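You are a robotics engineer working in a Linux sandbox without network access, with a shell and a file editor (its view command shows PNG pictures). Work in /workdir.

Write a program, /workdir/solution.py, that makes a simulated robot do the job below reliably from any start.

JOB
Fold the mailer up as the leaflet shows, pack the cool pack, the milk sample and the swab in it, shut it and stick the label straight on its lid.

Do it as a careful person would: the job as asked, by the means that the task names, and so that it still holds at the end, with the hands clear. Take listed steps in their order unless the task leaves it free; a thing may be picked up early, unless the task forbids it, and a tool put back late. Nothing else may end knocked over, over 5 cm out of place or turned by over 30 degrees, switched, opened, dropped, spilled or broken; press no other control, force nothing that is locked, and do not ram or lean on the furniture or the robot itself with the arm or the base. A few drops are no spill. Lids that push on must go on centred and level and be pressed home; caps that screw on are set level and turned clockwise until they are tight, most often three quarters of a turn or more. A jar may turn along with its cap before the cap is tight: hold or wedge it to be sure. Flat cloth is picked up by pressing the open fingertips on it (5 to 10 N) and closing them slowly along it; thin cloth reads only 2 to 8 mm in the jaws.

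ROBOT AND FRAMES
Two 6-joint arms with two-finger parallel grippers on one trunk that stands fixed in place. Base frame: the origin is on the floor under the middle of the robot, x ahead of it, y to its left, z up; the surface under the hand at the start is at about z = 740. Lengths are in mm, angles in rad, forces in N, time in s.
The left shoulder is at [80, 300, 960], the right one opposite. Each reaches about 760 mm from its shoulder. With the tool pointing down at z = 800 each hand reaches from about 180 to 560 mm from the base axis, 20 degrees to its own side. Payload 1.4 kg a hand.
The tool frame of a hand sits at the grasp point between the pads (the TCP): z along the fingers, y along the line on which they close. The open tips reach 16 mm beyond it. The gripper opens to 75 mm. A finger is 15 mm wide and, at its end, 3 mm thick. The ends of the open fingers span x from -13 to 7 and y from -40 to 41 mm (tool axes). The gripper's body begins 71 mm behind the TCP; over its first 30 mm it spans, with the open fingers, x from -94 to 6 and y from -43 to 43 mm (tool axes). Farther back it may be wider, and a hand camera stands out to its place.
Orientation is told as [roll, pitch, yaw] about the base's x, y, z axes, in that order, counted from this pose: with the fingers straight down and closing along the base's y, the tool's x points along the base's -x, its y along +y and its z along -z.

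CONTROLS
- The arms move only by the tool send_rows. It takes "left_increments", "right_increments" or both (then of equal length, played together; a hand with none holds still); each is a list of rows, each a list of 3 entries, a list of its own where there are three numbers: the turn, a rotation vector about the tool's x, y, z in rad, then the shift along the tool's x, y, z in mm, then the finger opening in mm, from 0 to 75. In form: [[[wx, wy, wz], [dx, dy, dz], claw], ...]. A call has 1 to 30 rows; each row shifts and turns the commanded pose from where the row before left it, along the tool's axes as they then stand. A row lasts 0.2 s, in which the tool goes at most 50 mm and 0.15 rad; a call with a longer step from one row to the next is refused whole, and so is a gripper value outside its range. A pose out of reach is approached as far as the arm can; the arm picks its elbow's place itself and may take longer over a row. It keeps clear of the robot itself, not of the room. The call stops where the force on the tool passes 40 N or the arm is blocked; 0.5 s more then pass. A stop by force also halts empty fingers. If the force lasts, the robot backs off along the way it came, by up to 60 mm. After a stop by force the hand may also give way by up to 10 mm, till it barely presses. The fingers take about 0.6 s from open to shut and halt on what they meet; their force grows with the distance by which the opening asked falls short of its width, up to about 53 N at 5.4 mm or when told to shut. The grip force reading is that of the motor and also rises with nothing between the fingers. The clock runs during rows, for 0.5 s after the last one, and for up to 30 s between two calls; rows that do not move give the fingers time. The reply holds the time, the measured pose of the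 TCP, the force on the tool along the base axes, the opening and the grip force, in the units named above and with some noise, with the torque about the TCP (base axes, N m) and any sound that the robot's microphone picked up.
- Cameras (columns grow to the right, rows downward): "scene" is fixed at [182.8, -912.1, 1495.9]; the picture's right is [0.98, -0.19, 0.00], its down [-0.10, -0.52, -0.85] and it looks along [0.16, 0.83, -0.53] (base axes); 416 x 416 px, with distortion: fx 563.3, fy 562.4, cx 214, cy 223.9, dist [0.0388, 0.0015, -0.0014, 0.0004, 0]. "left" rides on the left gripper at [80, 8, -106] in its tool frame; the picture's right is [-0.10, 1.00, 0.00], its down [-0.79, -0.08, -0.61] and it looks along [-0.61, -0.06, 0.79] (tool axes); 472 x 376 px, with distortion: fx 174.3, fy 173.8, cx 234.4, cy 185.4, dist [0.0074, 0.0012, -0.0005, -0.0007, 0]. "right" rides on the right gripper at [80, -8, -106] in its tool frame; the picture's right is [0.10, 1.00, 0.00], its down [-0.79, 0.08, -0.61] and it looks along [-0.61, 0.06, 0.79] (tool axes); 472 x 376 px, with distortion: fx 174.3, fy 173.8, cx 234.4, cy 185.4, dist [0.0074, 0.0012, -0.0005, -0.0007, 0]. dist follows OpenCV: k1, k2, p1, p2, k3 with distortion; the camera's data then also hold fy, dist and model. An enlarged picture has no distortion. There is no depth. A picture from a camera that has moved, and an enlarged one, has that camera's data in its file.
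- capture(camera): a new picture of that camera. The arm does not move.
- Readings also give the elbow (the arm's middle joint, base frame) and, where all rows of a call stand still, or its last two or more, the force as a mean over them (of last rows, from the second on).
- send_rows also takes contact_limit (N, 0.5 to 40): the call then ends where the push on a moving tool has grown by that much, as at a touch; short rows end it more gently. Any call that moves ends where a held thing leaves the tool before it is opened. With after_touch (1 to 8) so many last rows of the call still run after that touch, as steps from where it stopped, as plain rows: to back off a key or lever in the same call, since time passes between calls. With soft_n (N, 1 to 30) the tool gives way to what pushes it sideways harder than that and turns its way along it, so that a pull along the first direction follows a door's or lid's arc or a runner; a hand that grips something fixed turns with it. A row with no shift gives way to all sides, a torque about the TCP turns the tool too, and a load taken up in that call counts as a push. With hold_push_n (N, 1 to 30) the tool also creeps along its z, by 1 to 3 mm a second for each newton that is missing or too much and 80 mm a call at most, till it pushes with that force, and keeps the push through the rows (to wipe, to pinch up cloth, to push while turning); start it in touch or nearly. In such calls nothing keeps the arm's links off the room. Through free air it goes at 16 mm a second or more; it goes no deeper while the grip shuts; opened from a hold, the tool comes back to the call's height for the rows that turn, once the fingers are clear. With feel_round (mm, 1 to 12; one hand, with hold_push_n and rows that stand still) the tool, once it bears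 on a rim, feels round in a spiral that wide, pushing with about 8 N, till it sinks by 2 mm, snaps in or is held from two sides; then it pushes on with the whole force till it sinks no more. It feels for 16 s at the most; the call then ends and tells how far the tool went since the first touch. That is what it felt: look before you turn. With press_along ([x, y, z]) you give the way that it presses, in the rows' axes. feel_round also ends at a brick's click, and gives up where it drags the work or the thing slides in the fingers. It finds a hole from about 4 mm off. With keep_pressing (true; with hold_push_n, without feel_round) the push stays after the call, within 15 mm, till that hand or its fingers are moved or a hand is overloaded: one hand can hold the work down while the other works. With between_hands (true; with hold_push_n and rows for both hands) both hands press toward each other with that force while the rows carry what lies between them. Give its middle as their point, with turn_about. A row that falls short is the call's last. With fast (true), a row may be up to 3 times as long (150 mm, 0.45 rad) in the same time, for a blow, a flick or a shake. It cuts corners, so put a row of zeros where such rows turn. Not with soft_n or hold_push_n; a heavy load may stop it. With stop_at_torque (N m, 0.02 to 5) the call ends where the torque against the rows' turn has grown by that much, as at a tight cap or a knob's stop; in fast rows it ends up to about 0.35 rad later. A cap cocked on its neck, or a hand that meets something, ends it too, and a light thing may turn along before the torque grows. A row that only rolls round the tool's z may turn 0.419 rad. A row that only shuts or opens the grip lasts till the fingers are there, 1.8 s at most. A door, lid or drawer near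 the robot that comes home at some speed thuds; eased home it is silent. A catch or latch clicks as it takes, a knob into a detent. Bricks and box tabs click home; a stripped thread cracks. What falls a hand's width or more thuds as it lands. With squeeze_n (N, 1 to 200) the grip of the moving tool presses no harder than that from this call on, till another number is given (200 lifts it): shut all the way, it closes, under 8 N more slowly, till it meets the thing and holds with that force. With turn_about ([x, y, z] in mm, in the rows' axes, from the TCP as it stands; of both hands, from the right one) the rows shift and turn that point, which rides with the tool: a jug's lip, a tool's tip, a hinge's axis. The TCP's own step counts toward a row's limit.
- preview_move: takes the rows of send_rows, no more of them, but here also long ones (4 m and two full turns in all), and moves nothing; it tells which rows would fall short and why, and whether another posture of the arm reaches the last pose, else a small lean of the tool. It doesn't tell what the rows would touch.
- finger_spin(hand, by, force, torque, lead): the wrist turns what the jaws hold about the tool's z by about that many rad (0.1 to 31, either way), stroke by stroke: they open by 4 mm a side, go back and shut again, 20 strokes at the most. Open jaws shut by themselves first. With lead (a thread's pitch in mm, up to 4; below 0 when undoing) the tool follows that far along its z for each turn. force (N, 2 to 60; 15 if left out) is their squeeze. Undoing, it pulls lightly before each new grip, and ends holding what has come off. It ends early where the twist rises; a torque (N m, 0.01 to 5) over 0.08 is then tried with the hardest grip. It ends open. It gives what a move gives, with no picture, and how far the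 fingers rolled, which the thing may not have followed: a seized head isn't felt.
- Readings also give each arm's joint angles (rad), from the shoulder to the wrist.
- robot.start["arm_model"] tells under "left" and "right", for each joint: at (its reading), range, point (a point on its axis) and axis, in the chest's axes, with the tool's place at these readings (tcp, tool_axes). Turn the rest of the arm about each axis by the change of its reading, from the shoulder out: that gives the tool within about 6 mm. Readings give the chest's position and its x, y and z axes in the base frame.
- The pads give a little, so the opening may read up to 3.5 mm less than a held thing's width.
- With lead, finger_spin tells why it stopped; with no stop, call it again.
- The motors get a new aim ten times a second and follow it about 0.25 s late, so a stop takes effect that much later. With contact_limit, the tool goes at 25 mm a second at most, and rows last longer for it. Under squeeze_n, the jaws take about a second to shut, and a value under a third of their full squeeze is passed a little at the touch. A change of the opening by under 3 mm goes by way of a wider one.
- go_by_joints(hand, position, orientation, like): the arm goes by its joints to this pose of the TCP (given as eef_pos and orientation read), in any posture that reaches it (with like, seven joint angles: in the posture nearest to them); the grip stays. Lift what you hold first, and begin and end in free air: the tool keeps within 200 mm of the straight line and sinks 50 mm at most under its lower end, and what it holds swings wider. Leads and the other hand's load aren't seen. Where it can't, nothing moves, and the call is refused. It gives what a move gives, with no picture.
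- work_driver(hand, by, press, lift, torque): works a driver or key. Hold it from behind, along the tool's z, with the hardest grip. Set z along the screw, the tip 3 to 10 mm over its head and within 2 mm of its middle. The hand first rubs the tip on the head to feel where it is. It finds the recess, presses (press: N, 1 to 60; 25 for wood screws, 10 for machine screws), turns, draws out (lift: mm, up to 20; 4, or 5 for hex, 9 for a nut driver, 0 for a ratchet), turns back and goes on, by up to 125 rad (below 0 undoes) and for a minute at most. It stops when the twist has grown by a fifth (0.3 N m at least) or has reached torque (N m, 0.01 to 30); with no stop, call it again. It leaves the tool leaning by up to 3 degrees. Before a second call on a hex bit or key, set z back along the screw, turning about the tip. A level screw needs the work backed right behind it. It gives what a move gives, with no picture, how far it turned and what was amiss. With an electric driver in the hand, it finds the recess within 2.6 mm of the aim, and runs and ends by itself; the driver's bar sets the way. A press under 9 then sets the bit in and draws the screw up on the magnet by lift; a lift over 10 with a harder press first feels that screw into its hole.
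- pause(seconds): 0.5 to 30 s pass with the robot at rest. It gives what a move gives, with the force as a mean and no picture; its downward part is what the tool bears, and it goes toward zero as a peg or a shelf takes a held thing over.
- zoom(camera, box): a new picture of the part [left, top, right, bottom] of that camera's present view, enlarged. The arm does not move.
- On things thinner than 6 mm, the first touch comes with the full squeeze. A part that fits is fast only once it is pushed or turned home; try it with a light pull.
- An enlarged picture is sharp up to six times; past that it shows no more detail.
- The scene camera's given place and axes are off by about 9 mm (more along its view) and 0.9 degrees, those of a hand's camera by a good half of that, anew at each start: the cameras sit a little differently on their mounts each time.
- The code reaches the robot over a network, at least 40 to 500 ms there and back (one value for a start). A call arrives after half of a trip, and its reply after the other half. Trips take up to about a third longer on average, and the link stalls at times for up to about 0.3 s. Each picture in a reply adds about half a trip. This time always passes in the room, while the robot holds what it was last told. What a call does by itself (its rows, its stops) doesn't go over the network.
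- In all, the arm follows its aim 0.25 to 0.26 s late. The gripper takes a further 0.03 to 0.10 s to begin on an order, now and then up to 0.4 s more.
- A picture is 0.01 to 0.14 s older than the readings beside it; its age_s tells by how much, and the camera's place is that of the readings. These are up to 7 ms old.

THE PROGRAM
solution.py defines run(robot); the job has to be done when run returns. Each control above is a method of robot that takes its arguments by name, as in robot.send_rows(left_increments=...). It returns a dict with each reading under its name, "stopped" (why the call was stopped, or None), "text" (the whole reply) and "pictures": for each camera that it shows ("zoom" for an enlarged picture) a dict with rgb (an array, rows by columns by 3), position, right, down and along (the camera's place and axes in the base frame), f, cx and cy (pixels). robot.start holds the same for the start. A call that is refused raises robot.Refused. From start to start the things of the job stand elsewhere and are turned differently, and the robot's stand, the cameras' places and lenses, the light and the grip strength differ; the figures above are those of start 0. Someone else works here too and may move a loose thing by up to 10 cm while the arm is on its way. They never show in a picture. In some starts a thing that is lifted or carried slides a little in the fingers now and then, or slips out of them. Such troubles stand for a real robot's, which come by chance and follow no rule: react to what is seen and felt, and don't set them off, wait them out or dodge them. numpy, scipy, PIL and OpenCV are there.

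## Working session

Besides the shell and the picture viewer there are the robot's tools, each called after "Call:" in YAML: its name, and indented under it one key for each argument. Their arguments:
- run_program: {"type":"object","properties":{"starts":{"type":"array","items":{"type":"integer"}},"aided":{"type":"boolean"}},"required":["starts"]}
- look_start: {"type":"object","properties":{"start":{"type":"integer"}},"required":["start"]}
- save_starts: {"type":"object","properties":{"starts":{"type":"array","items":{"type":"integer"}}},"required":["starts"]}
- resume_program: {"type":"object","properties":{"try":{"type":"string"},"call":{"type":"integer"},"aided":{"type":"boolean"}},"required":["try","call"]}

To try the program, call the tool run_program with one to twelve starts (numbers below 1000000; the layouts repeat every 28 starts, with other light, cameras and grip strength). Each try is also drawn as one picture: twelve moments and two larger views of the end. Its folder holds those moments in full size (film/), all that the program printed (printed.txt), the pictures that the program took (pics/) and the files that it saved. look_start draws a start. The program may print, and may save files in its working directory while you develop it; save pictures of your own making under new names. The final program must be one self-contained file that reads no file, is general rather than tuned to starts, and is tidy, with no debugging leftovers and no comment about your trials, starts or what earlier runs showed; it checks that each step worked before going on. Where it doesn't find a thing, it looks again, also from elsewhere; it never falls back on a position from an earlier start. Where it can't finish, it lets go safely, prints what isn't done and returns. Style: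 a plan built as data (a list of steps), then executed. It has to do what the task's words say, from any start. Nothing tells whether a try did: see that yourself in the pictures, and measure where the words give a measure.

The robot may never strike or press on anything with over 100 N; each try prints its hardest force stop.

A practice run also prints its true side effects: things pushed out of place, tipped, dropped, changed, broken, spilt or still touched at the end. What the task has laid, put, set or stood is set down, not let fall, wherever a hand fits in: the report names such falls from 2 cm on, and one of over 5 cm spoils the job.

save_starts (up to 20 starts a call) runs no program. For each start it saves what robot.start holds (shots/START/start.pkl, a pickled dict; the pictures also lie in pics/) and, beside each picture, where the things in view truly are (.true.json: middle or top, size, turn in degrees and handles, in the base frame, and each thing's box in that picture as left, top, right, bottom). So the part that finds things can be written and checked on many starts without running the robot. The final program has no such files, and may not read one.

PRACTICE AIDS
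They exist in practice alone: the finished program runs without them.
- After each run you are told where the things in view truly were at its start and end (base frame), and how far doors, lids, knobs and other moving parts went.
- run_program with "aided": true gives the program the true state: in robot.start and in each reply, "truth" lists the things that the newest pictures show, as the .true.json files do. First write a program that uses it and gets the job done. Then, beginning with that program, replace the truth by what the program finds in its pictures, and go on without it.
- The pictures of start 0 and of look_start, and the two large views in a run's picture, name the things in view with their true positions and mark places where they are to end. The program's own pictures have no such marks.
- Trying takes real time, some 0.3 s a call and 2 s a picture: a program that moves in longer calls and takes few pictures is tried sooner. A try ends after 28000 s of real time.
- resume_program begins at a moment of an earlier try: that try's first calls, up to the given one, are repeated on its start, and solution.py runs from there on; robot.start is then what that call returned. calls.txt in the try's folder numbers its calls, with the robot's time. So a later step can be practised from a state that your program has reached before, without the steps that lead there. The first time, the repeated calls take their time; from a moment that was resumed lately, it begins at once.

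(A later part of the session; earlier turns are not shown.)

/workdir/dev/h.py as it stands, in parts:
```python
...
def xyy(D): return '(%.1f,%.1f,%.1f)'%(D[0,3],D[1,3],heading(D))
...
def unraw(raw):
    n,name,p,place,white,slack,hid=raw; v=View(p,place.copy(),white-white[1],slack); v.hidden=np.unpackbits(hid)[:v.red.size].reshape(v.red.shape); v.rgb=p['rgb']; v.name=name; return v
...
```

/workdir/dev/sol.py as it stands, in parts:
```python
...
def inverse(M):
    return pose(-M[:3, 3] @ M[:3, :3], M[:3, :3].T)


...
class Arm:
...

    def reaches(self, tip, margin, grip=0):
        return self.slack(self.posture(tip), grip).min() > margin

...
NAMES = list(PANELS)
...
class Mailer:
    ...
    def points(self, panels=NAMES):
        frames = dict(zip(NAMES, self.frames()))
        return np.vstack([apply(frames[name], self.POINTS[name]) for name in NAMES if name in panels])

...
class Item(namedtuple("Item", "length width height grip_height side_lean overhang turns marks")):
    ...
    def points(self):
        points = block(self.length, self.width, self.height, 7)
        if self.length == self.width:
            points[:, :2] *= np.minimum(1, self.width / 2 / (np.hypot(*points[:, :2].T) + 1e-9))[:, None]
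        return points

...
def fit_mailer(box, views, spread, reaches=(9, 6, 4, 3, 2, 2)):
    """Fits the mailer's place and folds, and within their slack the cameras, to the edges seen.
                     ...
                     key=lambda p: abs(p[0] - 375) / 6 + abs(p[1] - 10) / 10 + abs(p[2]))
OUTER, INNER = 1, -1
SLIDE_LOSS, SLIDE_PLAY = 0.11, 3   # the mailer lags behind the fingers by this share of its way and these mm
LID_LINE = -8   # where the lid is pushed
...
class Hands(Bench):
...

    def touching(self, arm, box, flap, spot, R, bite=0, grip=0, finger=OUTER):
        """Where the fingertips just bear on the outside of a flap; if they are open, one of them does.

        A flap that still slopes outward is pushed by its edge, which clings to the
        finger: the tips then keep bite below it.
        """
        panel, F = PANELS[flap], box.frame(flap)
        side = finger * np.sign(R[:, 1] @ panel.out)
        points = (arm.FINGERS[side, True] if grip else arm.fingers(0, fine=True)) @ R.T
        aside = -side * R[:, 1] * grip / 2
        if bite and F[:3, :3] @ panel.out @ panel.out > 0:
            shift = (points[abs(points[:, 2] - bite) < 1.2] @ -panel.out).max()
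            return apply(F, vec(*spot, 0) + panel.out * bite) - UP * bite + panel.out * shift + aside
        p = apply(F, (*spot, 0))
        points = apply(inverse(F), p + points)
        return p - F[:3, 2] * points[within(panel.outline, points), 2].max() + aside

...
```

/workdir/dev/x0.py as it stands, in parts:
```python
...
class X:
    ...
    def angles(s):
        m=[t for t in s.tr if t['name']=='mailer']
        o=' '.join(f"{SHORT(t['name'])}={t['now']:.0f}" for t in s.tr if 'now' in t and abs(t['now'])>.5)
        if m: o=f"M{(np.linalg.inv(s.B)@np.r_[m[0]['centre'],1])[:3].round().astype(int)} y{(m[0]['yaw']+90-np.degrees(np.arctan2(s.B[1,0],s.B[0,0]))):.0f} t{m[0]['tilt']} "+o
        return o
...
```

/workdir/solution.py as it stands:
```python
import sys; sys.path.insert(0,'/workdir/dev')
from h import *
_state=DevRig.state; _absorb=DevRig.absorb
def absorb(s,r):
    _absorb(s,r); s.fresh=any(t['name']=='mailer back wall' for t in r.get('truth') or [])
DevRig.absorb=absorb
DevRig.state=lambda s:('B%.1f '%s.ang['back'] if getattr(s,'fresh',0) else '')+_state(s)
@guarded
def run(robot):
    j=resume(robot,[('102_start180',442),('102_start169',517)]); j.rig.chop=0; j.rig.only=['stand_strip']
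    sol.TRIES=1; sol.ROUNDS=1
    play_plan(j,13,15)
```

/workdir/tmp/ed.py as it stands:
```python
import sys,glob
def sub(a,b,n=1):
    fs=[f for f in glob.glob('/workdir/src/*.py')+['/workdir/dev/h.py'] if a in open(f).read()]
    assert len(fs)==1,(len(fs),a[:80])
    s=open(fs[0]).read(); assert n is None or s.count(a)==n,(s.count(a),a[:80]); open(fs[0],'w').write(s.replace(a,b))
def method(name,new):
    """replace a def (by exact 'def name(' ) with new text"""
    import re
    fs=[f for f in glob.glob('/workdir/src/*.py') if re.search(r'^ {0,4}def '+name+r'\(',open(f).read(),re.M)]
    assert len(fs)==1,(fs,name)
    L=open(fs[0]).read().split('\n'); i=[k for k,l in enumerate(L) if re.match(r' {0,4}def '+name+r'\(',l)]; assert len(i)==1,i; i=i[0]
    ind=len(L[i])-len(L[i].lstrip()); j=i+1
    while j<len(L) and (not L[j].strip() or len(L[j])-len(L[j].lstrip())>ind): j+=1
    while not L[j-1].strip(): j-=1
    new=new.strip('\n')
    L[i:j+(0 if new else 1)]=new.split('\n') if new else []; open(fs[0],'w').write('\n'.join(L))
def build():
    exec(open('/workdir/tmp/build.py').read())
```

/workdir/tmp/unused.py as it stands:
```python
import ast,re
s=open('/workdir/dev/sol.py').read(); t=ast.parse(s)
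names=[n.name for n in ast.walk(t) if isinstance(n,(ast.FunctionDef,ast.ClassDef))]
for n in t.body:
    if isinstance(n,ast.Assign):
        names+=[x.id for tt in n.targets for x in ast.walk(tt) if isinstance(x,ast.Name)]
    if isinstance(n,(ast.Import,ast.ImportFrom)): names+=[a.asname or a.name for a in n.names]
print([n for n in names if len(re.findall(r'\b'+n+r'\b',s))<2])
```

```bash
cd /workdir; cat > tmp/e.py <<'EOF'
from ed import *
sub("OUTER, INNER = 1, -1\n","")
sub(", grip=0, finger=OUTER):",", grip=0):")
sub("side = finger * np.sign(","side = np.sign(")
build()
EOF
cd tmp; python e.py; python unused.py; cat > chk.py <<'EOF'
import sys,pickle,glob,copy; sys.path.insert(0,'/workdir/dev')
from h import *
d=pickle.load(open('/workdir/runs/107_start180/look0471.pkl','rb'))
views=[unraw(r) for r in d['views']]
print(len(views),views[0].tint)
b,sp,n=fit_mailer(d['prior'],views,np.r_[8,8,3,np.full(len(NAMES),5.)]); print(n,xyy(inverse(b.place)@d['gauge']@d['P']),b.angles['back'],b.points().shape)
EOF
python chk.py; timeout 200 python ready.py 12 | tail -5; cd ..; cp dev/sol.py solution.py; cp dev/sol.py tmp/sol_B.py
```

```text
['run']
1 [ 0.   0.  -0.1]
130.1742 (-0.0,-2.2,-0.1) 86.5557109434576 (2792, 3)
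== 12 e 200 (355,21,17) g40 #2C milk g31 #2C swab #12S(370,45,0) #13M(370,90,0) #14M(370,90,0) g9 g4 g4 cpu 58
```

Call:
run_program:
  starts: [227,229,230,232,233,235,238,239,240,242,245,249]
  aided: false

```text
start 227: the program ran to its end; ended at 1233 s after 678 calls; force stops 2, the hardest at 46 N; side effects: none; picture: runs/108_start227/film.png
truly, at the start (base frame, mm): mailer middle [379.0, -66.0, 741.0], turned -82.0 degrees; cool pack middle [646.0, 135.0, 750.0], turned 62.0 degrees; mailer inside top [383.0, -65.0, 743.0], turned -82.0 degrees; milk sample middle [523.0, 244.0, 757.0], turned 78.0 degrees; swab middle [424.0, 240.0, 748.0], turned 92.0 degrees; label middle [467.0, -400.0, 815.0], turned -55.0 degrees; mailer front wall middle [291.0, -77.0, 741.0], turned to 0.0 degrees (shut 90.0, open 0.0); mailer right front ear middle [306.0, -190.0, 741.0], turned to -0.0 degrees (shut 90.0, open 0.0); mailer right outer wall middle [395.0, -186.0, 741.0], turned to -0.0 degrees (shut 90.0, open 0.0); mailer right wall top middle [399.0, -220.0, 741.0], turned to 0.0 degrees (shut 90.0, open 0.0); mailer left inner wall middle [354.0, 121.0, 741.0], turned to 0.0 degrees (shut 90.0, open 0.0); mailer left front ear middle [277.0, 35.0, 741.0], turned to -0.0 degrees (shut 90.0, open 0.0); mailer left wall top middle [359.0, 88.0, 741.0], turned to 0.0 degrees (shut 90.0, open 0.0); mailer back wall middle [468.0, -54.0, 741.0], turned to -0.0 degrees (shut 90.0, open 0.0); mailer right inner wall middle [404.0, -253.0, 741.0], turned to 0.0 degrees (shut 90.0, open 0.0); mailer left outer wall middle [363.0, 55.0, 741.0], turned to -0.0 degrees (shut 90.0, open 0.0)
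truly, at the end (base frame, mm): mailer middle [384.0, -2.0, 741.0], turned -72.0 degrees; cool pack middle [394.0, -31.0, 753.0], turned -159.0 degrees; mailer inside top [388.0, -1.0, 743.0], turned -72.0 degrees; milk sample middle [372.0, 37.0, 760.0], turned -55.0 degrees; swab middle [392.0, -21.0, 771.0], turned -23.0 degrees; label middle [389.0, -20.0, 801.0], turned -72.0 degrees; label feeder middle [498.0, -378.0, 777.0], turned -55.0 degrees; mailer left wall top middle [357.0, 82.0, 803.0], turned to 84.7 degrees (shut 90.0, open 0.0); mailer right wall top middle [411.0, -85.0, 803.0], turned to 86.2 degrees (shut 90.0, open 0.0); mailer right front ear middle [377.0, -96.0, 773.0], turned to 89.5 degrees (shut 90.0, open 0.0); mailer left back ear middle [392.0, 93.0, 773.0], turned to 89.5 degrees (shut 90.0, open 0.0); mailer left outer wall middle [356.0, 85.0, 772.0], turned to 89.5 degrees (shut 90.0, open 0.0); mailer left inner wall middle [358.0, 78.0, 773.0], turned to 94.6 degrees (shut 90.0, open 0.0); mailer left lid wing middle [368.0, 74.0, 777.0], turned to 94.7 degrees (shut 90.0, open 0.0); mailer right outer wall middle [412.0, -89.0, 772.0], turned to 89.5 degrees (shut 90.0, open 0.0); mailer left front ear middle [324.0, 71.0, 773.0], turned to 89.5 degrees (shut 90.0, open 0.0)
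truly, parts that move: mailer front wall turns from 90 (shut) to 0 (open) degrees: 0 at the start, 0 to 150 on the way, 84.9 at the end; mailer right front ear turns from 90 (shut) to 0 (open) degrees: -0 at the start, -40.6 to 151.1 on the way, 89.5 at the end; mailer right outer wall turns from 90 (shut) to 0 (open) degrees: -0 at the start, -0 to 90.5 on the way, 89.5 at the end; mailer right wall top turns from 90 (shut) to 0 (open) degrees: 0 at the start, -1.7 to 99.1 on the way, 86.2 at the end; mailer left inner wall turns from 90 (shut) to 0 (open) degrees: 0 at the start, 0 to 98.7 on the way, 94.6 at the end; mailer left front ear turns from 90 (shut) to 0 (open) degrees: -0 at the start, -40.6 to 149.7 on the way, 89.5 at the end; mailer left wall top turns from 90 (shut) to 0 (open) degrees: 0 at the start, -0.2 to 88.1 on the way, 84.7 at the end; mailer back wall turns from 90 (shut) to 0 (open) degrees: -0 at the start, -0 to 90.6 on the way, 83.9 at the end
Rolling the left side: a move ended early (stopped in row 8 (left hand): the force on the tool passed its limit at 42 N (the readings are from after the stop); the commanded pose is now the measured one).

start 229: the program ran to its end; ended at 1476 s after 760 calls; force stops 1, the hardest at 43 N; side effects: none; picture: runs/108_start229/film.png
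truly, at the start (base frame, mm): mailer middle [282.0, -75.0, 741.0], turned -105.0 degrees; cool pack middle [324.0, 280.0, 750.0], turned 146.0 degrees; mailer inside top [285.0, -76.0, 743.0], turned -105.0 degrees; milk sample middle [455.0, 128.0, 757.0], turned -32.0 degrees; swab middle [527.0, 182.0, 748.0], turned 89.0 degrees; label middle [415.0, -405.0, 815.0], turned -115.0 degrees; mailer back wall middle [368.0, -97.0, 741.0], turned to -0.0 degrees (shut 90.0, open 0.0); mailer left inner wall middle [329.0, 108.0, 741.0], turned to 0.0 degrees (shut 90.0, open 0.0); mailer right outer wall middle [251.0, -192.0, 741.0], turned to -0.0 degrees (shut 90.0, open 0.0); mailer right back ear middle [338.0, -207.0, 741.0], turned to 0.0 degrees (shut 90.0, open 0.0); mailer left wall top middle [321.0, 76.0, 741.0], turned to 0.0 degrees (shut 90.0, open 0.0); mailer right wall top middle [242.0, -225.0, 741.0], turned to 0.0 degrees (shut 90.0, open 0.0); mailer front wall middle [195.0, -52.0, 741.0], turned to 0.0 degrees (shut 90.0, open 0.0); mailer right front ear middle [167.0, -162.0, 741.0], turned to -0.0 degrees (shut 90.0, open 0.0); mailer left outer wall middle [312.0, 43.0, 741.0], turned to -0.0 degrees (shut 90.0, open 0.0); mailer lid middle [453.0, -120.0, 741.0], turned to -0.0 degrees (shut 90.0, open 0.0)
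truly, at the end (base frame, mm): mailer middle [362.0, 8.0, 741.0], turned -98.0 degrees; cool pack middle [362.0, -13.0, 753.0], turned 171.0 degrees; mailer inside top [366.0, 8.0, 743.0], turned -98.0 degrees; swab middle [363.0, -6.0, 771.0], turned 127.0 degrees; label middle [362.0, -7.0, 801.0], turned -98.0 degrees; label feeder middle [450.0, -421.0, 777.0], turned -115.0 degrees; mailer left wall top middle [374.0, 95.0, 803.0], turned to 83.7 degrees (shut 90.0, open 0.0); mailer left front ear middle [339.0, 100.0, 773.0], turned to 89.5 degrees (shut 90.0, open 0.0); mailer left outer wall middle [375.0, 98.0, 772.0], turned to 89.5 degrees (shut 90.0, open 0.0); mailer left inner wall middle [374.0, 91.0, 773.0], turned to 95.6 degrees (shut 90.0, open 0.0); mailer right wall top middle [351.0, -79.0, 802.0], turned to 92.2 degrees (shut 90.0, open 0.0); mailer left lid wing middle [380.0, 85.0, 777.0], turned to 93.5 degrees (shut 90.0, open 0.0); mailer left back ear middle [410.0, 90.0, 773.0], turned to 89.5 degrees (shut 90.0, open 0.0); mailer right outer wall middle [350.0, -82.0, 772.0], turned to 89.5 degrees (shut 90.0, open 0.0); mailer right back ear middle [386.0, -83.0, 773.0], turned to 89.5 degrees (shut 90.0, open 0.0); mailer right front ear middle [316.0, -74.0, 773.0], turned to 89.5 degrees (shut 90.0, open 0.0)
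truly, parts that move: mailer back wall turns from 90 (shut) to 0 (open) degrees: -0 at the start, -0 to 90.8 on the way, 84.7 at the end; mailer left inner wall turns from 90 (shut) to 0 (open) degrees: 0 at the start, 0 to 98.3 on the way, 95.6 at the end; mailer right outer wall turns from 90 (shut) to 0 (open) degrees: -0 at the start, -0 to 90.5 on the way, 89.5 at the end; mailer right back ear turns from 90 (shut) to 0 (open) degrees: 0 at the start, 0 to 150.1 on the way, 89.5 at the end; mailer left wall top turns from 90 (shut) to 0 (open) degrees: 0 at the start, 0 to 94.9 on the way, 83.7 at the end; mailer right wall top turns from 90 (shut) to 0 (open) degrees: 0 at the start, -0.1 to 99.2 on the way, 92.2 at the end; mailer front wall turns from 90 (shut) to 0 (open) degrees: 0 at the start, 0 to 153.7 on the way, 85.3 at the end; mailer right front ear turns from 90 (shut) to 0 (open) degrees: -0 at the start, -54.2 to 156.1 on the way, 89.5 at the end

start 230: the program ran to its end; ended at 1102 s after 652 calls; force stops 0; side effects: none; picture: runs/108_start230/film.png
truly, at the start (base frame, mm): mailer middle [362.0, -112.0, 741.0], turned -96.0 degrees; cool pack middle [634.0, 198.0, 750.0], turned -19.0 degrees; mailer inside top [366.0, -112.0, 743.0], turned -96.0 degrees; milk sample middle [412.0, 162.0, 757.0], turned -158.0 degrees; swab middle [519.0, 92.0, 748.0], turned 176.0 degrees; label middle [374.0, -502.0, 815.0], turned -61.0 degrees; mailer right outer wall middle [350.0, -232.0, 741.0], turned to -0.0 degrees (shut 90.0, open 0.0); mailer right wall top middle [347.0, -266.0, 741.0], turned to 0.0 degrees (shut 90.0, open 0.0); mailer right front ear middle [263.0, -216.0, 741.0], turned to -0.0 degrees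 (shut 90.0, open 0.0); mailer left inner wall middle [380.0, 76.0, 741.0], turned to 0.0 degrees (shut 90.0, open 0.0); mailer right inner wall middle [343.0, -299.0, 741.0], turned to 0.0 degrees (shut 90.0, open 0.0); mailer left wall top middle [377.0, 43.0, 741.0], turned to 0.0 degrees (shut 90.0, open 0.0); mailer left front ear middle [285.0, 10.0, 741.0], turned to -0.0 degrees (shut 90.0, open 0.0); mailer right back ear middle [438.0, -233.0, 741.0], turned to 0.0 degrees (shut 90.0, open 0.0); mailer left outer wall middle [374.0, 9.0, 741.0], turned to -0.0 degrees (shut 90.0, open 0.0); mailer front wall middle [273.0, -103.0, 741.0], turned to 0.0 degrees (shut 90.0, open 0.0)
truly, at the end (base frame, mm): mailer middle [365.0, -7.0, 741.0], turned -70.0 degrees; cool pack middle [372.0, -32.0, 753.0], turned 19.0 degrees; mailer inside top [368.0, -6.0, 743.0], turned -70.0 degrees; milk sample middle [345.0, 30.0, 760.0], turned -136.0 degrees; swab middle [370.0, -23.0, 771.0], turned 157.0 degrees; label middle [372.0, -18.0, 802.0], turned -69.0 degrees; mailer left wall top middle [334.0, 75.0, 803.0], turned to 86.5 degrees (shut 90.0, open 0.0); label feeder middle [407.0, -484.0, 777.0], turned -61.0 degrees; mailer right wall top middle [395.0, -90.0, 803.0], turned to 86.9 degrees (shut 90.0, open 0.0); mailer right front ear middle [362.0, -102.0, 773.0], turned to 89.5 degrees (shut 90.0, open 0.0); mailer left back ear middle [368.0, 87.0, 773.0], turned to 89.5 degrees (shut 90.0, open 0.0); mailer left outer wall middle [333.0, 78.0, 772.0], turned to 89.5 degrees (shut 90.0, open 0.0); mailer right outer wall middle [396.0, -93.0, 772.0], turned to 89.5 degrees (shut 90.0, open 0.0); mailer left lid wing middle [345.0, 69.0, 777.0],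 turned to 93.3 degrees (shut 90.0, open 0.0); mailer left inner wall middle [336.0, 71.0, 773.0], turned to 92.8 degrees (shut 90.0, open 0.0); mailer right inner wall middle [394.0, -86.0, 773.0], turned to 92.4 degrees (shut 90.0, open 0.0)
truly, parts that move: mailer right outer wall turns from 90 (shut) to 0 (open) degrees: -0 at the start, -0 to 90.6 on the way, 89.5 at the end; mailer right wall top turns from 90 (shut) to 0 (open) degrees: 0 at the start, -0.2 to 99.1 on the way, 86.9 at the end; mailer right front ear turns from 90 (shut) to 0 (open) degrees: -0 at the start, -49.1 to 158.2 on the way, 89.5 at the end; mailer left inner wall turns from 90 (shut) to 0 (open) degrees: 0 at the start, 0 to 98.5 on the way, 92.8 at the end; mailer right inner wall turns from 90 (shut) to 0 (open) degrees: 0 at the start, 0 to 99.7 on the way, 92.4 at the end; mailer left wall top turns from 90 (shut) to 0 (open) degrees: 0 at the start, 0 to 90.3 on the way, 86.5 at the end; mailer left front ear turns from 90 (shut) to 0 (open) degrees: -0 at the start, -49.1 to 149.8 on the way, 89.5 at the end; mailer right back ear turns from 90 (shut) to 0 (open) degrees: 0 at the start, 0 to 152.2 on the way, 89.5 at the end

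start 232: the program ran to its end; ended at 1083 s after 616 calls; force stops 0; side effects: none; picture: runs/108_start232/film.png
truly, at the start (base frame, mm): mailer middle [426.0, -50.0, 741.0], turned -74.0 degrees; cool pack middle [396.0, 345.0, 750.0], turned -152.0 degrees; mailer inside top [430.0, -49.0, 743.0], turned -74.0 degrees; milk sample middle [537.0, 232.0, 757.0], turned 118.0 degrees; swab middle [637.0, 263.0, 748.0], turned 77.0 degrees; label middle [398.0, -356.0, 815.0], turned -109.0 degrees; label feeder middle [434.0, -369.0, 777.0], turned -109.0 degrees; black lead middle [388.0, -530.0, 743.0]; red lead middle [388.0, -640.0, 743.0]; black plug middle [507.0, -496.0, 746.0], turned -90.0 degrees; mailer right front ear middle [373.0, -184.0, 741.0], turned to -0.0 degrees (shut 90.0, open 0.0); mailer right inner wall middle [478.0, -232.0, 741.0], turned to 0.0 degrees (shut 90.0, open 0.0); mailer right wall top middle [469.0, -200.0, 741.0], turned to 0.0 degrees (shut 90.0, open 0.0); red plug middle [507.0, -674.0, 746.0], turned -90.0 degrees; mailer right outer wall middle [459.0, -167.0, 741.0], turned to -0.0 degrees (shut 90.0, open 0.0); battery pack middle [495.0, -770.0, 811.0], turned -90.0 degrees
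truly, at the end (base frame, mm): mailer middle [358.0, 19.0, 741.0], turned -95.0 degrees; cool pack middle [357.0, -8.0, 753.0], turned 175.0 degrees; mailer inside top [362.0, 19.0, 743.0], turned -95.0 degrees; milk sample middle [357.0, 58.0, 760.0], turned 116.0 degrees; swab middle [355.0, 1.0, 771.0], turned 134.0 degrees; label middle [356.0, 7.0, 801.0], turned -95.0 degrees; label feeder middle [434.0, -369.0, 777.0], turned -109.0 degrees; mailer left wall top middle [366.0, 106.0, 803.0], turned to 86.3 degrees (shut 90.0, open 0.0); mailer left front ear middle [331.0, 109.0, 772.0], turned to 89.5 degrees (shut 90.0, open 0.0); mailer left outer wall middle [366.0, 110.0, 772.0], turned to 89.5 degrees (shut 90.0, open 0.0); mailer left inner wall middle [365.0, 103.0, 773.0], turned to 93.0 degrees (shut 90.0, open 0.0); mailer left lid wing middle [373.0, 97.0, 777.0], turned to 92.1 degrees (shut 90.0, open 0.0); mailer right wall top middle [350.0, -69.0, 803.0], turned to 85.6 degrees (shut 90.0, open 0.0); mailer left back ear middle [401.0, 103.0, 773.0], turned to 89.5 degrees (shut 90.0, open 0.0); mailer right outer wall middle [350.0, -72.0, 772.0], turned to 89.5 degrees (shut 90.0, open 0.0); mailer right back ear middle [386.0, -72.0, 773.0], turned to 89.5 degrees (shut 90.0, open 0.0)
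truly, parts that move: mailer right front ear turns from 90 (shut) to 0 (open) degrees: -0 at the start, -32.7 to 154.5 on the way, 89.5 at the end; mailer right inner wall turns from 90 (shut) to 0 (open) degrees: 0 at the start, 0 to 100.5 on the way, 93.7 at the end; mailer right wall top turns from 90 (shut) to 0 (open) degrees: 0 at the start, 0 to 97.6 on the way, 85.6 at the end; mailer right outer wall turns from 90 (shut) to 0 (open) degrees: -0 at the start, -0 to 90.5 on the way, 89.5 at the end; mailer front wall turns from 90 (shut) to 0 (open) degrees: 0 at the start, 0 to 148.1 on the way, 86.1 at the end; mailer right back ear turns from 90 (shut) to 0 (open) degrees: 0 at the start, 0 to 151.9 on the way, 89.5 at the end; mailer back wall turns from 90 (shut) to 0 (open) degrees: -0 at the start, -0 to 90.7 on the way, 84 at the end; mailer left inner wall turns from 90 (shut) to 0 (open) degrees: 0 at the start, 0 to 107.4 on the way, 93 at the end

start 233: the program ran to its end; ended at 1325 s after 748 calls; force stops 0; side effects: none; picture: runs/108_start233/film.png
truly, at the start (base frame, mm): mailer middle [465.0, 16.0, 741.0], turned -123.0 degrees; cool pack middle [479.0, 372.0, 750.0], turned -139.0 degrees; mailer inside top [468.0, 14.0, 743.0], turned -123.0 degrees; milk sample middle [368.0, 216.0, 757.0], turned 20.0 degrees; swab middle [675.0, 188.0, 748.0], turned -82.0 degrees; label middle [496.0, -418.0, 815.0], turned -81.0 degrees; mailer right front ear middle [329.0, -32.0, 741.0], turned to -0.0 degrees (shut 90.0, open 0.0); mailer right wall top middle [381.0, -115.0, 741.0], turned to 0.0 degrees (shut 90.0, open 0.0); mailer right inner wall middle [363.0, -143.0, 741.0], turned to 0.0 degrees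 (shut 90.0, open 0.0); mailer right outer wall middle [399.0, -86.0, 741.0], turned to -0.0 degrees (shut 90.0, open 0.0); mailer right back ear middle [477.0, -128.0, 741.0], turned to 0.0 degrees (shut 90.0, open 0.0); mailer front wall middle [390.0, 64.0, 741.0], turned to 0.0 degrees (shut 90.0, open 0.0); mailer left front ear middle [452.0, 159.0, 741.0], turned to -0.0 degrees (shut 90.0, open 0.0); mailer back wall middle [540.0, -33.0, 741.0], turned to -0.0 degrees (shut 90.0, open 0.0); mailer left outer wall middle [531.0, 118.0, 741.0], turned to -0.0 degrees (shut 90.0, open 0.0); mailer left wall top middle [549.0, 146.0, 741.0], turned to 0.0 degrees (shut 90.0, open 0.0)
truly, at the end (base frame, mm): mailer middle [375.0, 16.0, 741.0], turned -90.0 degrees; cool pack middle [379.0, -3.0, 753.0], turned -180.0 degrees; mailer inside top [379.0, 16.0, 743.0], turned -90.0 degrees; milk sample middle [373.0, 59.0, 760.0], turned 19.0 degrees; swab middle [375.0, 8.0, 771.0], turned -45.0 degrees; label middle [380.0, 3.0, 802.0], turned -90.0 degrees; mailer left wall top middle [375.0, 104.0, 803.0], turned to 88.7 degrees (shut 90.0, open 0.0); mailer left front ear middle [340.0, 104.0, 773.0], turned to 89.5 degrees (shut 90.0, open 0.0); mailer left outer wall middle [375.0, 107.0, 772.0], turned to 89.5 degrees (shut 90.0, open 0.0); mailer right wall top middle [375.0, -71.0, 803.0], turned to 86.5 degrees (shut 90.0, open 0.0); mailer left inner wall middle [375.0, 100.0, 773.0], turned to 90.6 degrees (shut 90.0, open 0.0); mailer left lid wing middle [383.0, 94.0, 777.0], turned to 95.1 degrees (shut 90.0, open 0.0); mailer left back ear middle [411.0, 104.0, 773.0], turned to 89.5 degrees (shut 90.0, open 0.0); label feeder middle [534.0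, -411.0, 777.0], turned -81.0 degrees; mailer right outer wall middle [375.0, -75.0, 772.0], turned to 89.5 degrees (shut 90.0, open 0.0); mailer right front ear middle [339.0, -71.0, 773.0], turned to 89.5 degrees (shut 90.0, open 0.0)
truly, parts that move: mailer right front ear turns from 90 (shut) to 0 (open) degrees: -0 at the start, -28.5 to 156.6 on the way, 89.5 at the end; mailer right wall top turns from 90 (shut) to 0 (open) degrees: 0 at the start, -0.1 to 98 on the way, 86.5 at the end; mailer right inner wall turns from 90 (shut) to 0 (open) degrees: 0 at the start, 0 to 97.6 on the way, 92.8 at the end; mailer right outer wall turns from 90 (shut) to 0 (open) degrees: -0 at the start, -0 to 90.7 on the way, 89.5 at the end; mailer right back ear turns from 90 (shut) to 0 (open) degrees: 0 at the start, 0 to 147.9 on the way, 89.5 at the end; mailer front wall turns from 90 (shut) to 0 (open) degrees: 0 at the start, 0 to 147.2 on the way, 84.8 at the end; mailer left front ear turns from 90 (shut) to 0 (open) degrees: -0 at the start, -28.5 to 147.7 on the way, 89.5 at the end; mailer back wall turns from 90 (shut) to 0 (open) degrees: -0 at the start, -0 to 90.8 on the way, 84.1 at the end
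Trying to lift the left side off the table: the left inner still lies on the table.

start 235: the program ran to its end; ended at 1133 s after 645 calls; force stops 0; side effects: none; picture: runs/108_start235/film.png
truly, at the start (base frame, mm): mailer middle [355.0, -67.0, 741.0], turned -113.0 degrees; cool pack middle [277.0, 239.0, 750.0], turned -135.0 degrees; mailer inside top [359.0, -68.0, 743.0], turned -113.0 degrees; milk sample middle [405.0, 429.0, 757.0], turned 171.0 degrees; swab middle [617.0, 227.0, 748.0], turned 44.0 degrees; label middle [408.0, -363.0, 815.0], turned -109.0 degrees; mailer right outer wall middle [308.0, -178.0, 741.0], turned to -0.0 degrees (shut 90.0, open 0.0); mailer front wall middle [273.0, -32.0, 741.0], turned to 0.0 degrees (shut 90.0, open 0.0); mailer right front ear middle [230.0, -137.0, 741.0], turned to -0.0 degrees (shut 90.0, open 0.0); mailer right wall top middle [294.0, -210.0, 741.0], turned to 0.0 degrees (shut 90.0, open 0.0); mailer back wall middle [438.0, -102.0, 741.0], turned to -0.0 degrees (shut 90.0, open 0.0); mailer right back ear middle [392.0, -206.0, 741.0], turned to 0.0 degrees (shut 90.0, open 0.0); mailer right inner wall middle [281.0, -240.0, 741.0], turned to 0.0 degrees (shut 90.0, open 0.0); mailer left front ear middle [318.0, 72.0, 741.0], turned to -0.0 degrees (shut 90.0, open 0.0); mailer left inner wall middle [429.0, 107.0, 741.0], turned to 0.0 degrees (shut 90.0, open 0.0); mailer left wall top middle [416.0, 76.0, 741.0], turned to 0.0 degrees (shut 90.0, open 0.0)
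truly, at the end (base frame, mm): mailer middle [358.0, 39.0, 741.0], turned -95.0 degrees; mailer inside top [362.0, 39.0, 743.0], turned -95.0 degrees; milk sample middle [360.0, 79.0, 760.0], turned 163.0 degrees; swab middle [357.0, 19.0, 771.0], turned -46.0 degrees; label middle [359.0, 25.0, 801.0], turned -94.0 degrees; label feeder middle [444.0, -376.0, 777.0], turned -109.0 degrees; mailer left wall top middle [365.0, 126.0, 803.0], turned to 88.9 degrees (shut 90.0, open 0.0); mailer left front ear middle [331.0, 129.0, 772.0], turned to 89.5 degrees (shut 90.0, open 0.0); mailer left outer wall middle [366.0, 130.0, 772.0], turned to 89.5 degrees (shut 90.0, open 0.0); mailer left inner wall middle [365.0, 123.0, 773.0], turned to 90.5 degrees (shut 90.0, open 0.0); mailer left lid wing middle [372.0, 117.0, 777.0], turned to 91.2 degrees (shut 90.0, open 0.0); mailer left back ear middle [401.0, 123.0, 773.0], turned to 89.5 degrees (shut 90.0, open 0.0); mailer right wall top middle [351.0, -48.0, 803.0], turned to 89.9 degrees (shut 90.0, open 0.0); mailer right outer wall middle [351.0, -52.0, 772.0], turned to 89.5 degrees (shut 90.0, open 0.0); mailer right back ear middle [387.0, -51.0, 773.0], turned to 89.5 degrees (shut 90.0, open 0.0); mailer lid middle [366.0, 38.0, 800.0], turned to 98.0 degrees (shut 90.0, open 0.0)
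truly, parts that move: mailer right outer wall turns from 90 (shut) to 0 (open) degrees: -0 at the start, -0 to 90.6 on the way, 89.5 at the end; mailer front wall turns from 90 (shut) to 0 (open) degrees: 0 at the start, 0 to 149.1 on the way, 86 at the end; mailer right front ear turns from 90 (shut) to 0 (open) degrees: -0 at the start, -36.8 to 159.7 on the way, 89.5 at the end; mailer right wall top turns from 90 (shut) to 0 (open) degrees: 0 at the start, 0 to 98.3 on the way, 89.9 at the end; mailer back wall turns from 90 (shut) to 0 (open) degrees: -0 at the start, -0 to 90 on the way, 84.3 at the end; mailer right back ear turns from 90 (shut) to 0 (open) degrees: 0 at the start, 0 to 151.3 on the way, 89.5 at the end; mailer right inner wall turns from 90 (shut) to 0 (open) degrees: 0 at the start, 0 to 101.1 on the way, 89.4 at the end; mailer left front ear turns from 90 (shut) to 0 (open) degrees: -0 at the start, -36.8 to 146.9 on the way, 89.5 at the end
Trying to fold the left front ear in: the left front ear stands at only 0 degrees.

start 238: the program ran to its end; ended at 1144 s after 634 calls; force stops 0; side effects: none; picture: runs/108_start238/film.png
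truly, at the start (base frame, mm): mailer middle [424.0, 53.0, 741.0], turned -54.0 degrees; cool pack middle [416.0, 331.0, 750.0], turned -82.0 degrees; mailer inside top [428.0, 55.0, 743.0], turned -54.0 degrees; milk sample middle [309.0, 314.0, 757.0], turned 7.0 degrees; swab middle [561.0, 375.0, 748.0], turned -41.0 degrees; label middle [512.0, -341.0, 815.0], turned -101.0 degrees; mailer front wall middle [353.0, 0.0, 741.0], turned to 0.0 degrees (shut 90.0, open 0.0); mailer right front ear middle [421.0, -91.0, 741.0], turned to -0.0 degrees (shut 90.0, open 0.0); mailer left front ear middle [286.0, 92.0, 741.0], turned to -0.0 degrees (shut 90.0, open 0.0); mailer right outer wall middle [497.0, -45.0, 741.0], turned to -0.0 degrees (shut 90.0, open 0.0); mailer left outer wall middle [352.0, 150.0, 741.0], turned to -0.0 degrees (shut 90.0, open 0.0); mailer right wall top middle [517.0, -72.0, 741.0], turned to 0.0 degrees (shut 90.0, open 0.0); mailer left wall top middle [332.0, 178.0, 741.0], turned to 0.0 degrees (shut 90.0, open 0.0); mailer right inner wall middle [537.0, -99.0, 741.0], turned to 0.0 degrees (shut 90.0, open 0.0); mailer left inner wall middle [312.0, 204.0, 741.0], turned to 0.0 degrees (shut 90.0, open 0.0); mailer back wall middle [497.0, 106.0, 741.0], turned to -0.0 degrees (shut 90.0, open 0.0)
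truly, at the end (base frame, mm): mailer middle [359.0, 17.0, 741.0], turned -95.0 degrees; cool pack middle [357.0, -12.0, 753.0], turned 175.0 degrees; mailer inside top [363.0, 16.0, 743.0], turned -95.0 degrees; swab middle [359.0, 1.0, 771.0], turned -49.0 degrees; label middle [366.0, 4.0, 802.0], turned -94.0 degrees; mailer left wall top middle [367.0, 104.0, 802.0], turned to 91.4 degrees (shut 90.0, open 0.0); mailer left front ear middle [331.0, 107.0, 773.0], turned to 89.5 degrees (shut 90.0, open 0.0); mailer left outer wall middle [367.0, 107.0, 772.0], turned to 89.5 degrees (shut 90.0, open 0.0); mailer right wall top middle [352.0, -71.0, 802.0], turned to 92.1 degrees (shut 90.0, open 0.0); mailer left inner wall middle [366.0, 100.0, 772.0], turned to 87.9 degrees (shut 90.0, open 0.0); mailer left lid wing middle [373.0, 95.0, 777.0], turned to 91.3 degrees (shut 90.0, open 0.0); mailer left back ear middle [402.0, 101.0, 773.0], turned to 89.5 degrees (shut 90.0, open 0.0); label feeder middle [549.0, -348.0, 777.0], turned -101.0 degrees; black lead middle [388.0, -480.0, 743.0]; mailer right outer wall middle [352.0, -74.0, 772.0], turned to 89.5 degrees (shut 90.0, open 0.0); mailer right back ear middle [388.0, -74.0, 773.0], turned to 89.5 degrees (shut 90.0, open 0.0)
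truly, parts that move: mailer front wall turns from 90 (shut) to 0 (open) degrees: 0 at the start, 0 to 147.2 on the way, 84.9 at the end; mailer right front ear turns from 90 (shut) to 0 (open) degrees: -0 at the start, -28.4 to 156.9 on the way, 89.5 at the end; mailer left front ear turns from 90 (shut) to 0 (open) degrees: -0 at the start, -28.4 to 148 on the way, 89.5 at the end; mailer right outer wall turns from 90 (shut) to 0 (open) degrees: -0 at the start, -0 to 90.5 on the way, 89.5 at the end; mailer left outer wall turns from 90 (shut) to 0 (open) degrees: -0 at the start, -0 to 91 on the way, 89.5 at the end; mailer right wall top turns from 90 (shut) to 0 (open) degrees: 0 at the start, 0 to 98.5 on the way, 92.1 at the end; mailer left wall top turns from 90 (shut) to 0 (open) degrees: 0 at the start, 0 to 94.6 on the way, 91.4 at the end; mailer right inner wall turns from 90 (shut) to 0 (open) degrees: 0 at the start, 0 to 98.6 on the way, 87.2 at the end

start 239: the program ran to its end; ended at 1312 s after 703 calls; force stops 0; side effects: none; picture: runs/108_start239/film.png
truly, at the start (base frame, mm): mailer middle [333.0, -86.0, 741.0], turned -90.0 degrees; cool pack middle [481.0, 256.0, 750.0], turned 6.0 degrees; mailer inside top [337.0, -86.0, 743.0], turned -90.0 degrees; milk sample middle [385.0, 231.0, 757.0], turned -167.0 degrees; swab middle [626.0, 180.0, 748.0], turned 62.0 degrees; label middle [536.0, -360.0, 815.0], turned -91.0 degrees; mailer right front ear middle [245.0, -199.0, 741.0], turned to -0.0 degrees (shut 90.0, open 0.0); mailer right outer wall middle [333.0, -207.0, 741.0], turned to -0.0 degrees (shut 90.0, open 0.0); mailer front wall middle [244.0, -86.0, 741.0], turned to -0.0 degrees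 (shut 90.0, open 0.0); mailer right wall top middle [333.0, -241.0, 741.0], turned to 0.0 degrees (shut 90.0, open 0.0); mailer right inner wall middle [333.0, -274.0, 741.0], turned to 0.0 degrees (shut 90.0, open 0.0); mailer right back ear middle [421.0, -199.0, 741.0], turned to 0.0 degrees (shut 90.0, open 0.0); mailer back wall middle [423.0, -86.0, 741.0], turned to -0.0 degrees (shut 90.0, open 0.0); mailer left front ear middle [245.0, 28.0, 741.0], turned to -0.0 degrees (shut 90.0, open 0.0); mailer left outer wall middle [333.0, 36.0, 741.0], turned to -0.0 degrees (shut 90.0, open 0.0); mailer left back ear middle [421.0, 28.0, 741.0], turned to 0.0 degrees (shut 90.0, open 0.0)
truly, at the end (base frame, mm): mailer middle [363.0, 7.0, 741.0], turned -98.0 degrees; cool pack middle [364.0, -18.0, 753.0], turned -10.0 degrees; mailer inside top [366.0, 7.0, 743.0], turned -98.0 degrees; milk sample middle [363.0, 46.0, 760.0], turned 158.0 degrees; swab middle [358.0, -5.0, 771.0], turned -53.0 degrees; label middle [359.0, -7.0, 801.0], turned -99.0 degrees; mailer left wall top middle [375.0, 94.0, 802.0], turned to 92.6 degrees (shut 90.0, open 0.0); mailer left front ear middle [340.0, 99.0, 773.0], turned to 89.5 degrees (shut 90.0, open 0.0); mailer left outer wall middle [376.0, 97.0, 772.0], turned to 89.5 degrees (shut 90.0, open 0.0); mailer right wall top middle [350.0, -80.0, 802.0], turned to 92.6 degrees (shut 90.0, open 0.0); mailer left inner wall middle [375.0, 90.0, 772.0], turned to 86.7 degrees (shut 90.0, open 0.0); mailer left lid wing middle [380.0, 84.0, 777.0], turned to 92.5 degrees (shut 90.0, open 0.0); mailer left back ear middle [410.0, 89.0, 773.0], turned to 89.5 degrees (shut 90.0, open 0.0); mailer right outer wall middle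 [349.0, -83.0, 772.0], turned to 89.5 degrees (shut 90.0, open 0.0); mailer right back ear middle [385.0, -85.0, 773.0], turned to 89.5 degrees (shut 90.0, open 0.0); mailer right front ear middle [315.0, -74.0, 773.0], turned to 89.5 degrees (shut 90.0, open 0.0)
truly, parts that move: mailer right front ear turns from 90 (shut) to 0 (open) degrees: -0 at the start, -53.9 to 152.2 on the way, 89.5 at the end; mailer right outer wall turns from 90 (shut) to 0 (open) degrees: -0 at the start, -0 to 90.4 on the way, 89.5 at the end; mailer front wall turns from 90 (shut) to 0 (open) degrees: -0 at the start, -0 to 153.6 on the way, 85.2 at the end; mailer right wall top turns from 90 (shut) to 0 (open) degrees: 0 at the start, -0.8 to 98.5 on the way, 92.6 at the end; mailer right inner wall turns from 90 (shut) to 0 (open) degrees: 0 at the start, -0.7 to 98.4 on the way, 86.7 at the end; mailer right back ear turns from 90 (shut) to 0 (open) degrees: 0 at the start, 0 to 150.5 on the way, 89.5 at the end; mailer back wall turns from 90 (shut) to 0 (open) degrees: -0 at the start, -0 to 90.4 on the way, 85.1 at the end; mailer left front ear turns from 90 (shut) to 0 (open) degrees: -0 at the start, -53.9 to 149.4 on the way, 89.5 at the end
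Trying to lift the right side off the table: the right inner still lies on the table.

start 240: the program ran to its end; ended at 1561 s after 782 calls; force stops 1, the hardest at 45 N; side effects: none; picture: runs/108_start240/film.png
truly, at the start (base frame, mm): mailer middle [432.0, 69.0, 741.0], turned -124.0 degrees; cool pack middle [452.0, 289.0, 750.0], turned 82.0 degrees; mailer inside top [435.0, 66.0, 743.0], turned -124.0 degrees; milk sample middle [363.0, 315.0, 757.0], turned 28.0 degrees; swab middle [639.0, 267.0, 748.0], turned -106.0 degrees; label middle [606.0, -245.0, 815.0], turned -81.0 degrees; mailer left front ear middle [423.0, 212.0, 741.0], turned to -0.0 degrees (shut 90.0, open 0.0); mailer front wall middle [358.0, 119.0, 741.0], turned to 0.0 degrees (shut 90.0, open 0.0); mailer right front ear middle [295.0, 25.0, 741.0], turned to -0.0 degrees (shut 90.0, open 0.0); mailer right inner wall middle [325.0, -87.0, 741.0], turned to 0.0 degrees (shut 90.0, open 0.0); mailer right wall top middle [344.0, -59.0, 741.0], turned to 0.0 degrees (shut 90.0, open 0.0); mailer right outer wall middle [363.0, -31.0, 741.0], turned to -0.0 degrees (shut 90.0, open 0.0); mailer left outer wall middle [500.0, 169.0, 741.0], turned to -0.0 degrees (shut 90.0, open 0.0); mailer left wall top middle [519.0, 197.0, 741.0], turned to 0.0 degrees (shut 90.0, open 0.0); mailer right back ear middle [440.0, -75.0, 741.0], turned to 0.0 degrees (shut 90.0, open 0.0); mailer left inner wall middle [538.0, 224.0, 741.0], turned to 0.0 degrees (shut 90.0, open 0.0)
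truly, at the end (base frame, mm): mailer middle [379.0, 27.0, 741.0], turned -92.0 degrees; cool pack middle [386.0, 2.0, 753.0], turned -3.0 degrees; mailer inside top [383.0, 27.0, 743.0], turned -92.0 degrees; milk sample middle [377.0, 68.0, 760.0], turned 24.0 degrees; swab middle [374.0, 15.0, 771.0], turned -44.0 degrees; label middle [375.0, 14.0, 801.0], turned -92.0 degrees; mailer left wall top middle [383.0, 115.0, 802.0], turned to 90.9 degrees (shut 90.0, open 0.0); mailer left front ear middle [347.0, 116.0, 773.0], turned to 89.5 degrees (shut 90.0, open 0.0); mailer left outer wall middle [383.0, 118.0, 772.0], turned to 89.5 degrees (shut 90.0, open 0.0); mailer left inner wall middle [382.0, 111.0, 772.0], turned to 88.4 degrees (shut 90.0, open 0.0); mailer left lid wing middle [389.0, 106.0, 777.0], turned to 91.4 degrees (shut 90.0, open 0.0); mailer left back ear middle [418.0, 113.0, 773.0], turned to 89.5 degrees (shut 90.0, open 0.0); mailer right wall top middle [376.0, -61.0, 802.0], turned to 92.7 degrees (shut 90.0, open 0.0); mailer right front ear middle [340.0, -59.0, 773.0], turned to 89.5 degrees (shut 90.0, open 0.0); mailer right outer wall middle [375.0, -64.0, 772.0], turned to 89.5 degrees (shut 90.0, open 0.0); mailer right inner wall middle [376.0, -57.0, 772.0], turned to 86.6 degrees (shut 90.0, open 0.0)
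truly, parts that move: mailer left front ear turns from 90 (shut) to 0 (open) degrees: -0 at the start, -30.5 to 148.5 on the way, 89.5 at the end; mailer front wall turns from 90 (shut) to 0 (open) degrees: 0 at the start, 0 to 147.6 on the way, 85.4 at the end; mailer right front ear turns from 90 (shut) to 0 (open) degrees: -0 at the start, -30.5 to 157.6 on the way, 89.5 at the end; mailer right inner wall turns from 90 (shut) to 0 (open) degrees: 0 at the start, 0 to 98.5 on the way, 86.6 at the end; mailer right wall top turns from 90 (shut) to 0 (open) degrees: 0 at the start, 0 to 98.8 on the way, 92.7 at the end; mailer right outer wall turns from 90 (shut) to 0 (open) degrees: -0 at the start, -0 to 90.5 on the way, 89.5 at the end; mailer left outer wall turns from 90 (shut) to 0 (open) degrees: -0 at the start, -0 to 90.6 on the way, 89.5 at the end; mailer left wall top turns from 90 (shut) to 0 (open) degrees: 0 at the start, -0.7 to 96.4 on the way, 90.9 at the end
Trying to fold the left front ear in: the left front ear stands at only 0 degrees.
Trying to lift the left side off the table: the left inner still lies on the table.

start 242: the program ran to its end; ended at 433 s after 266 calls; force stops 0; side effects: none; picture: runs/108_start242/film.png
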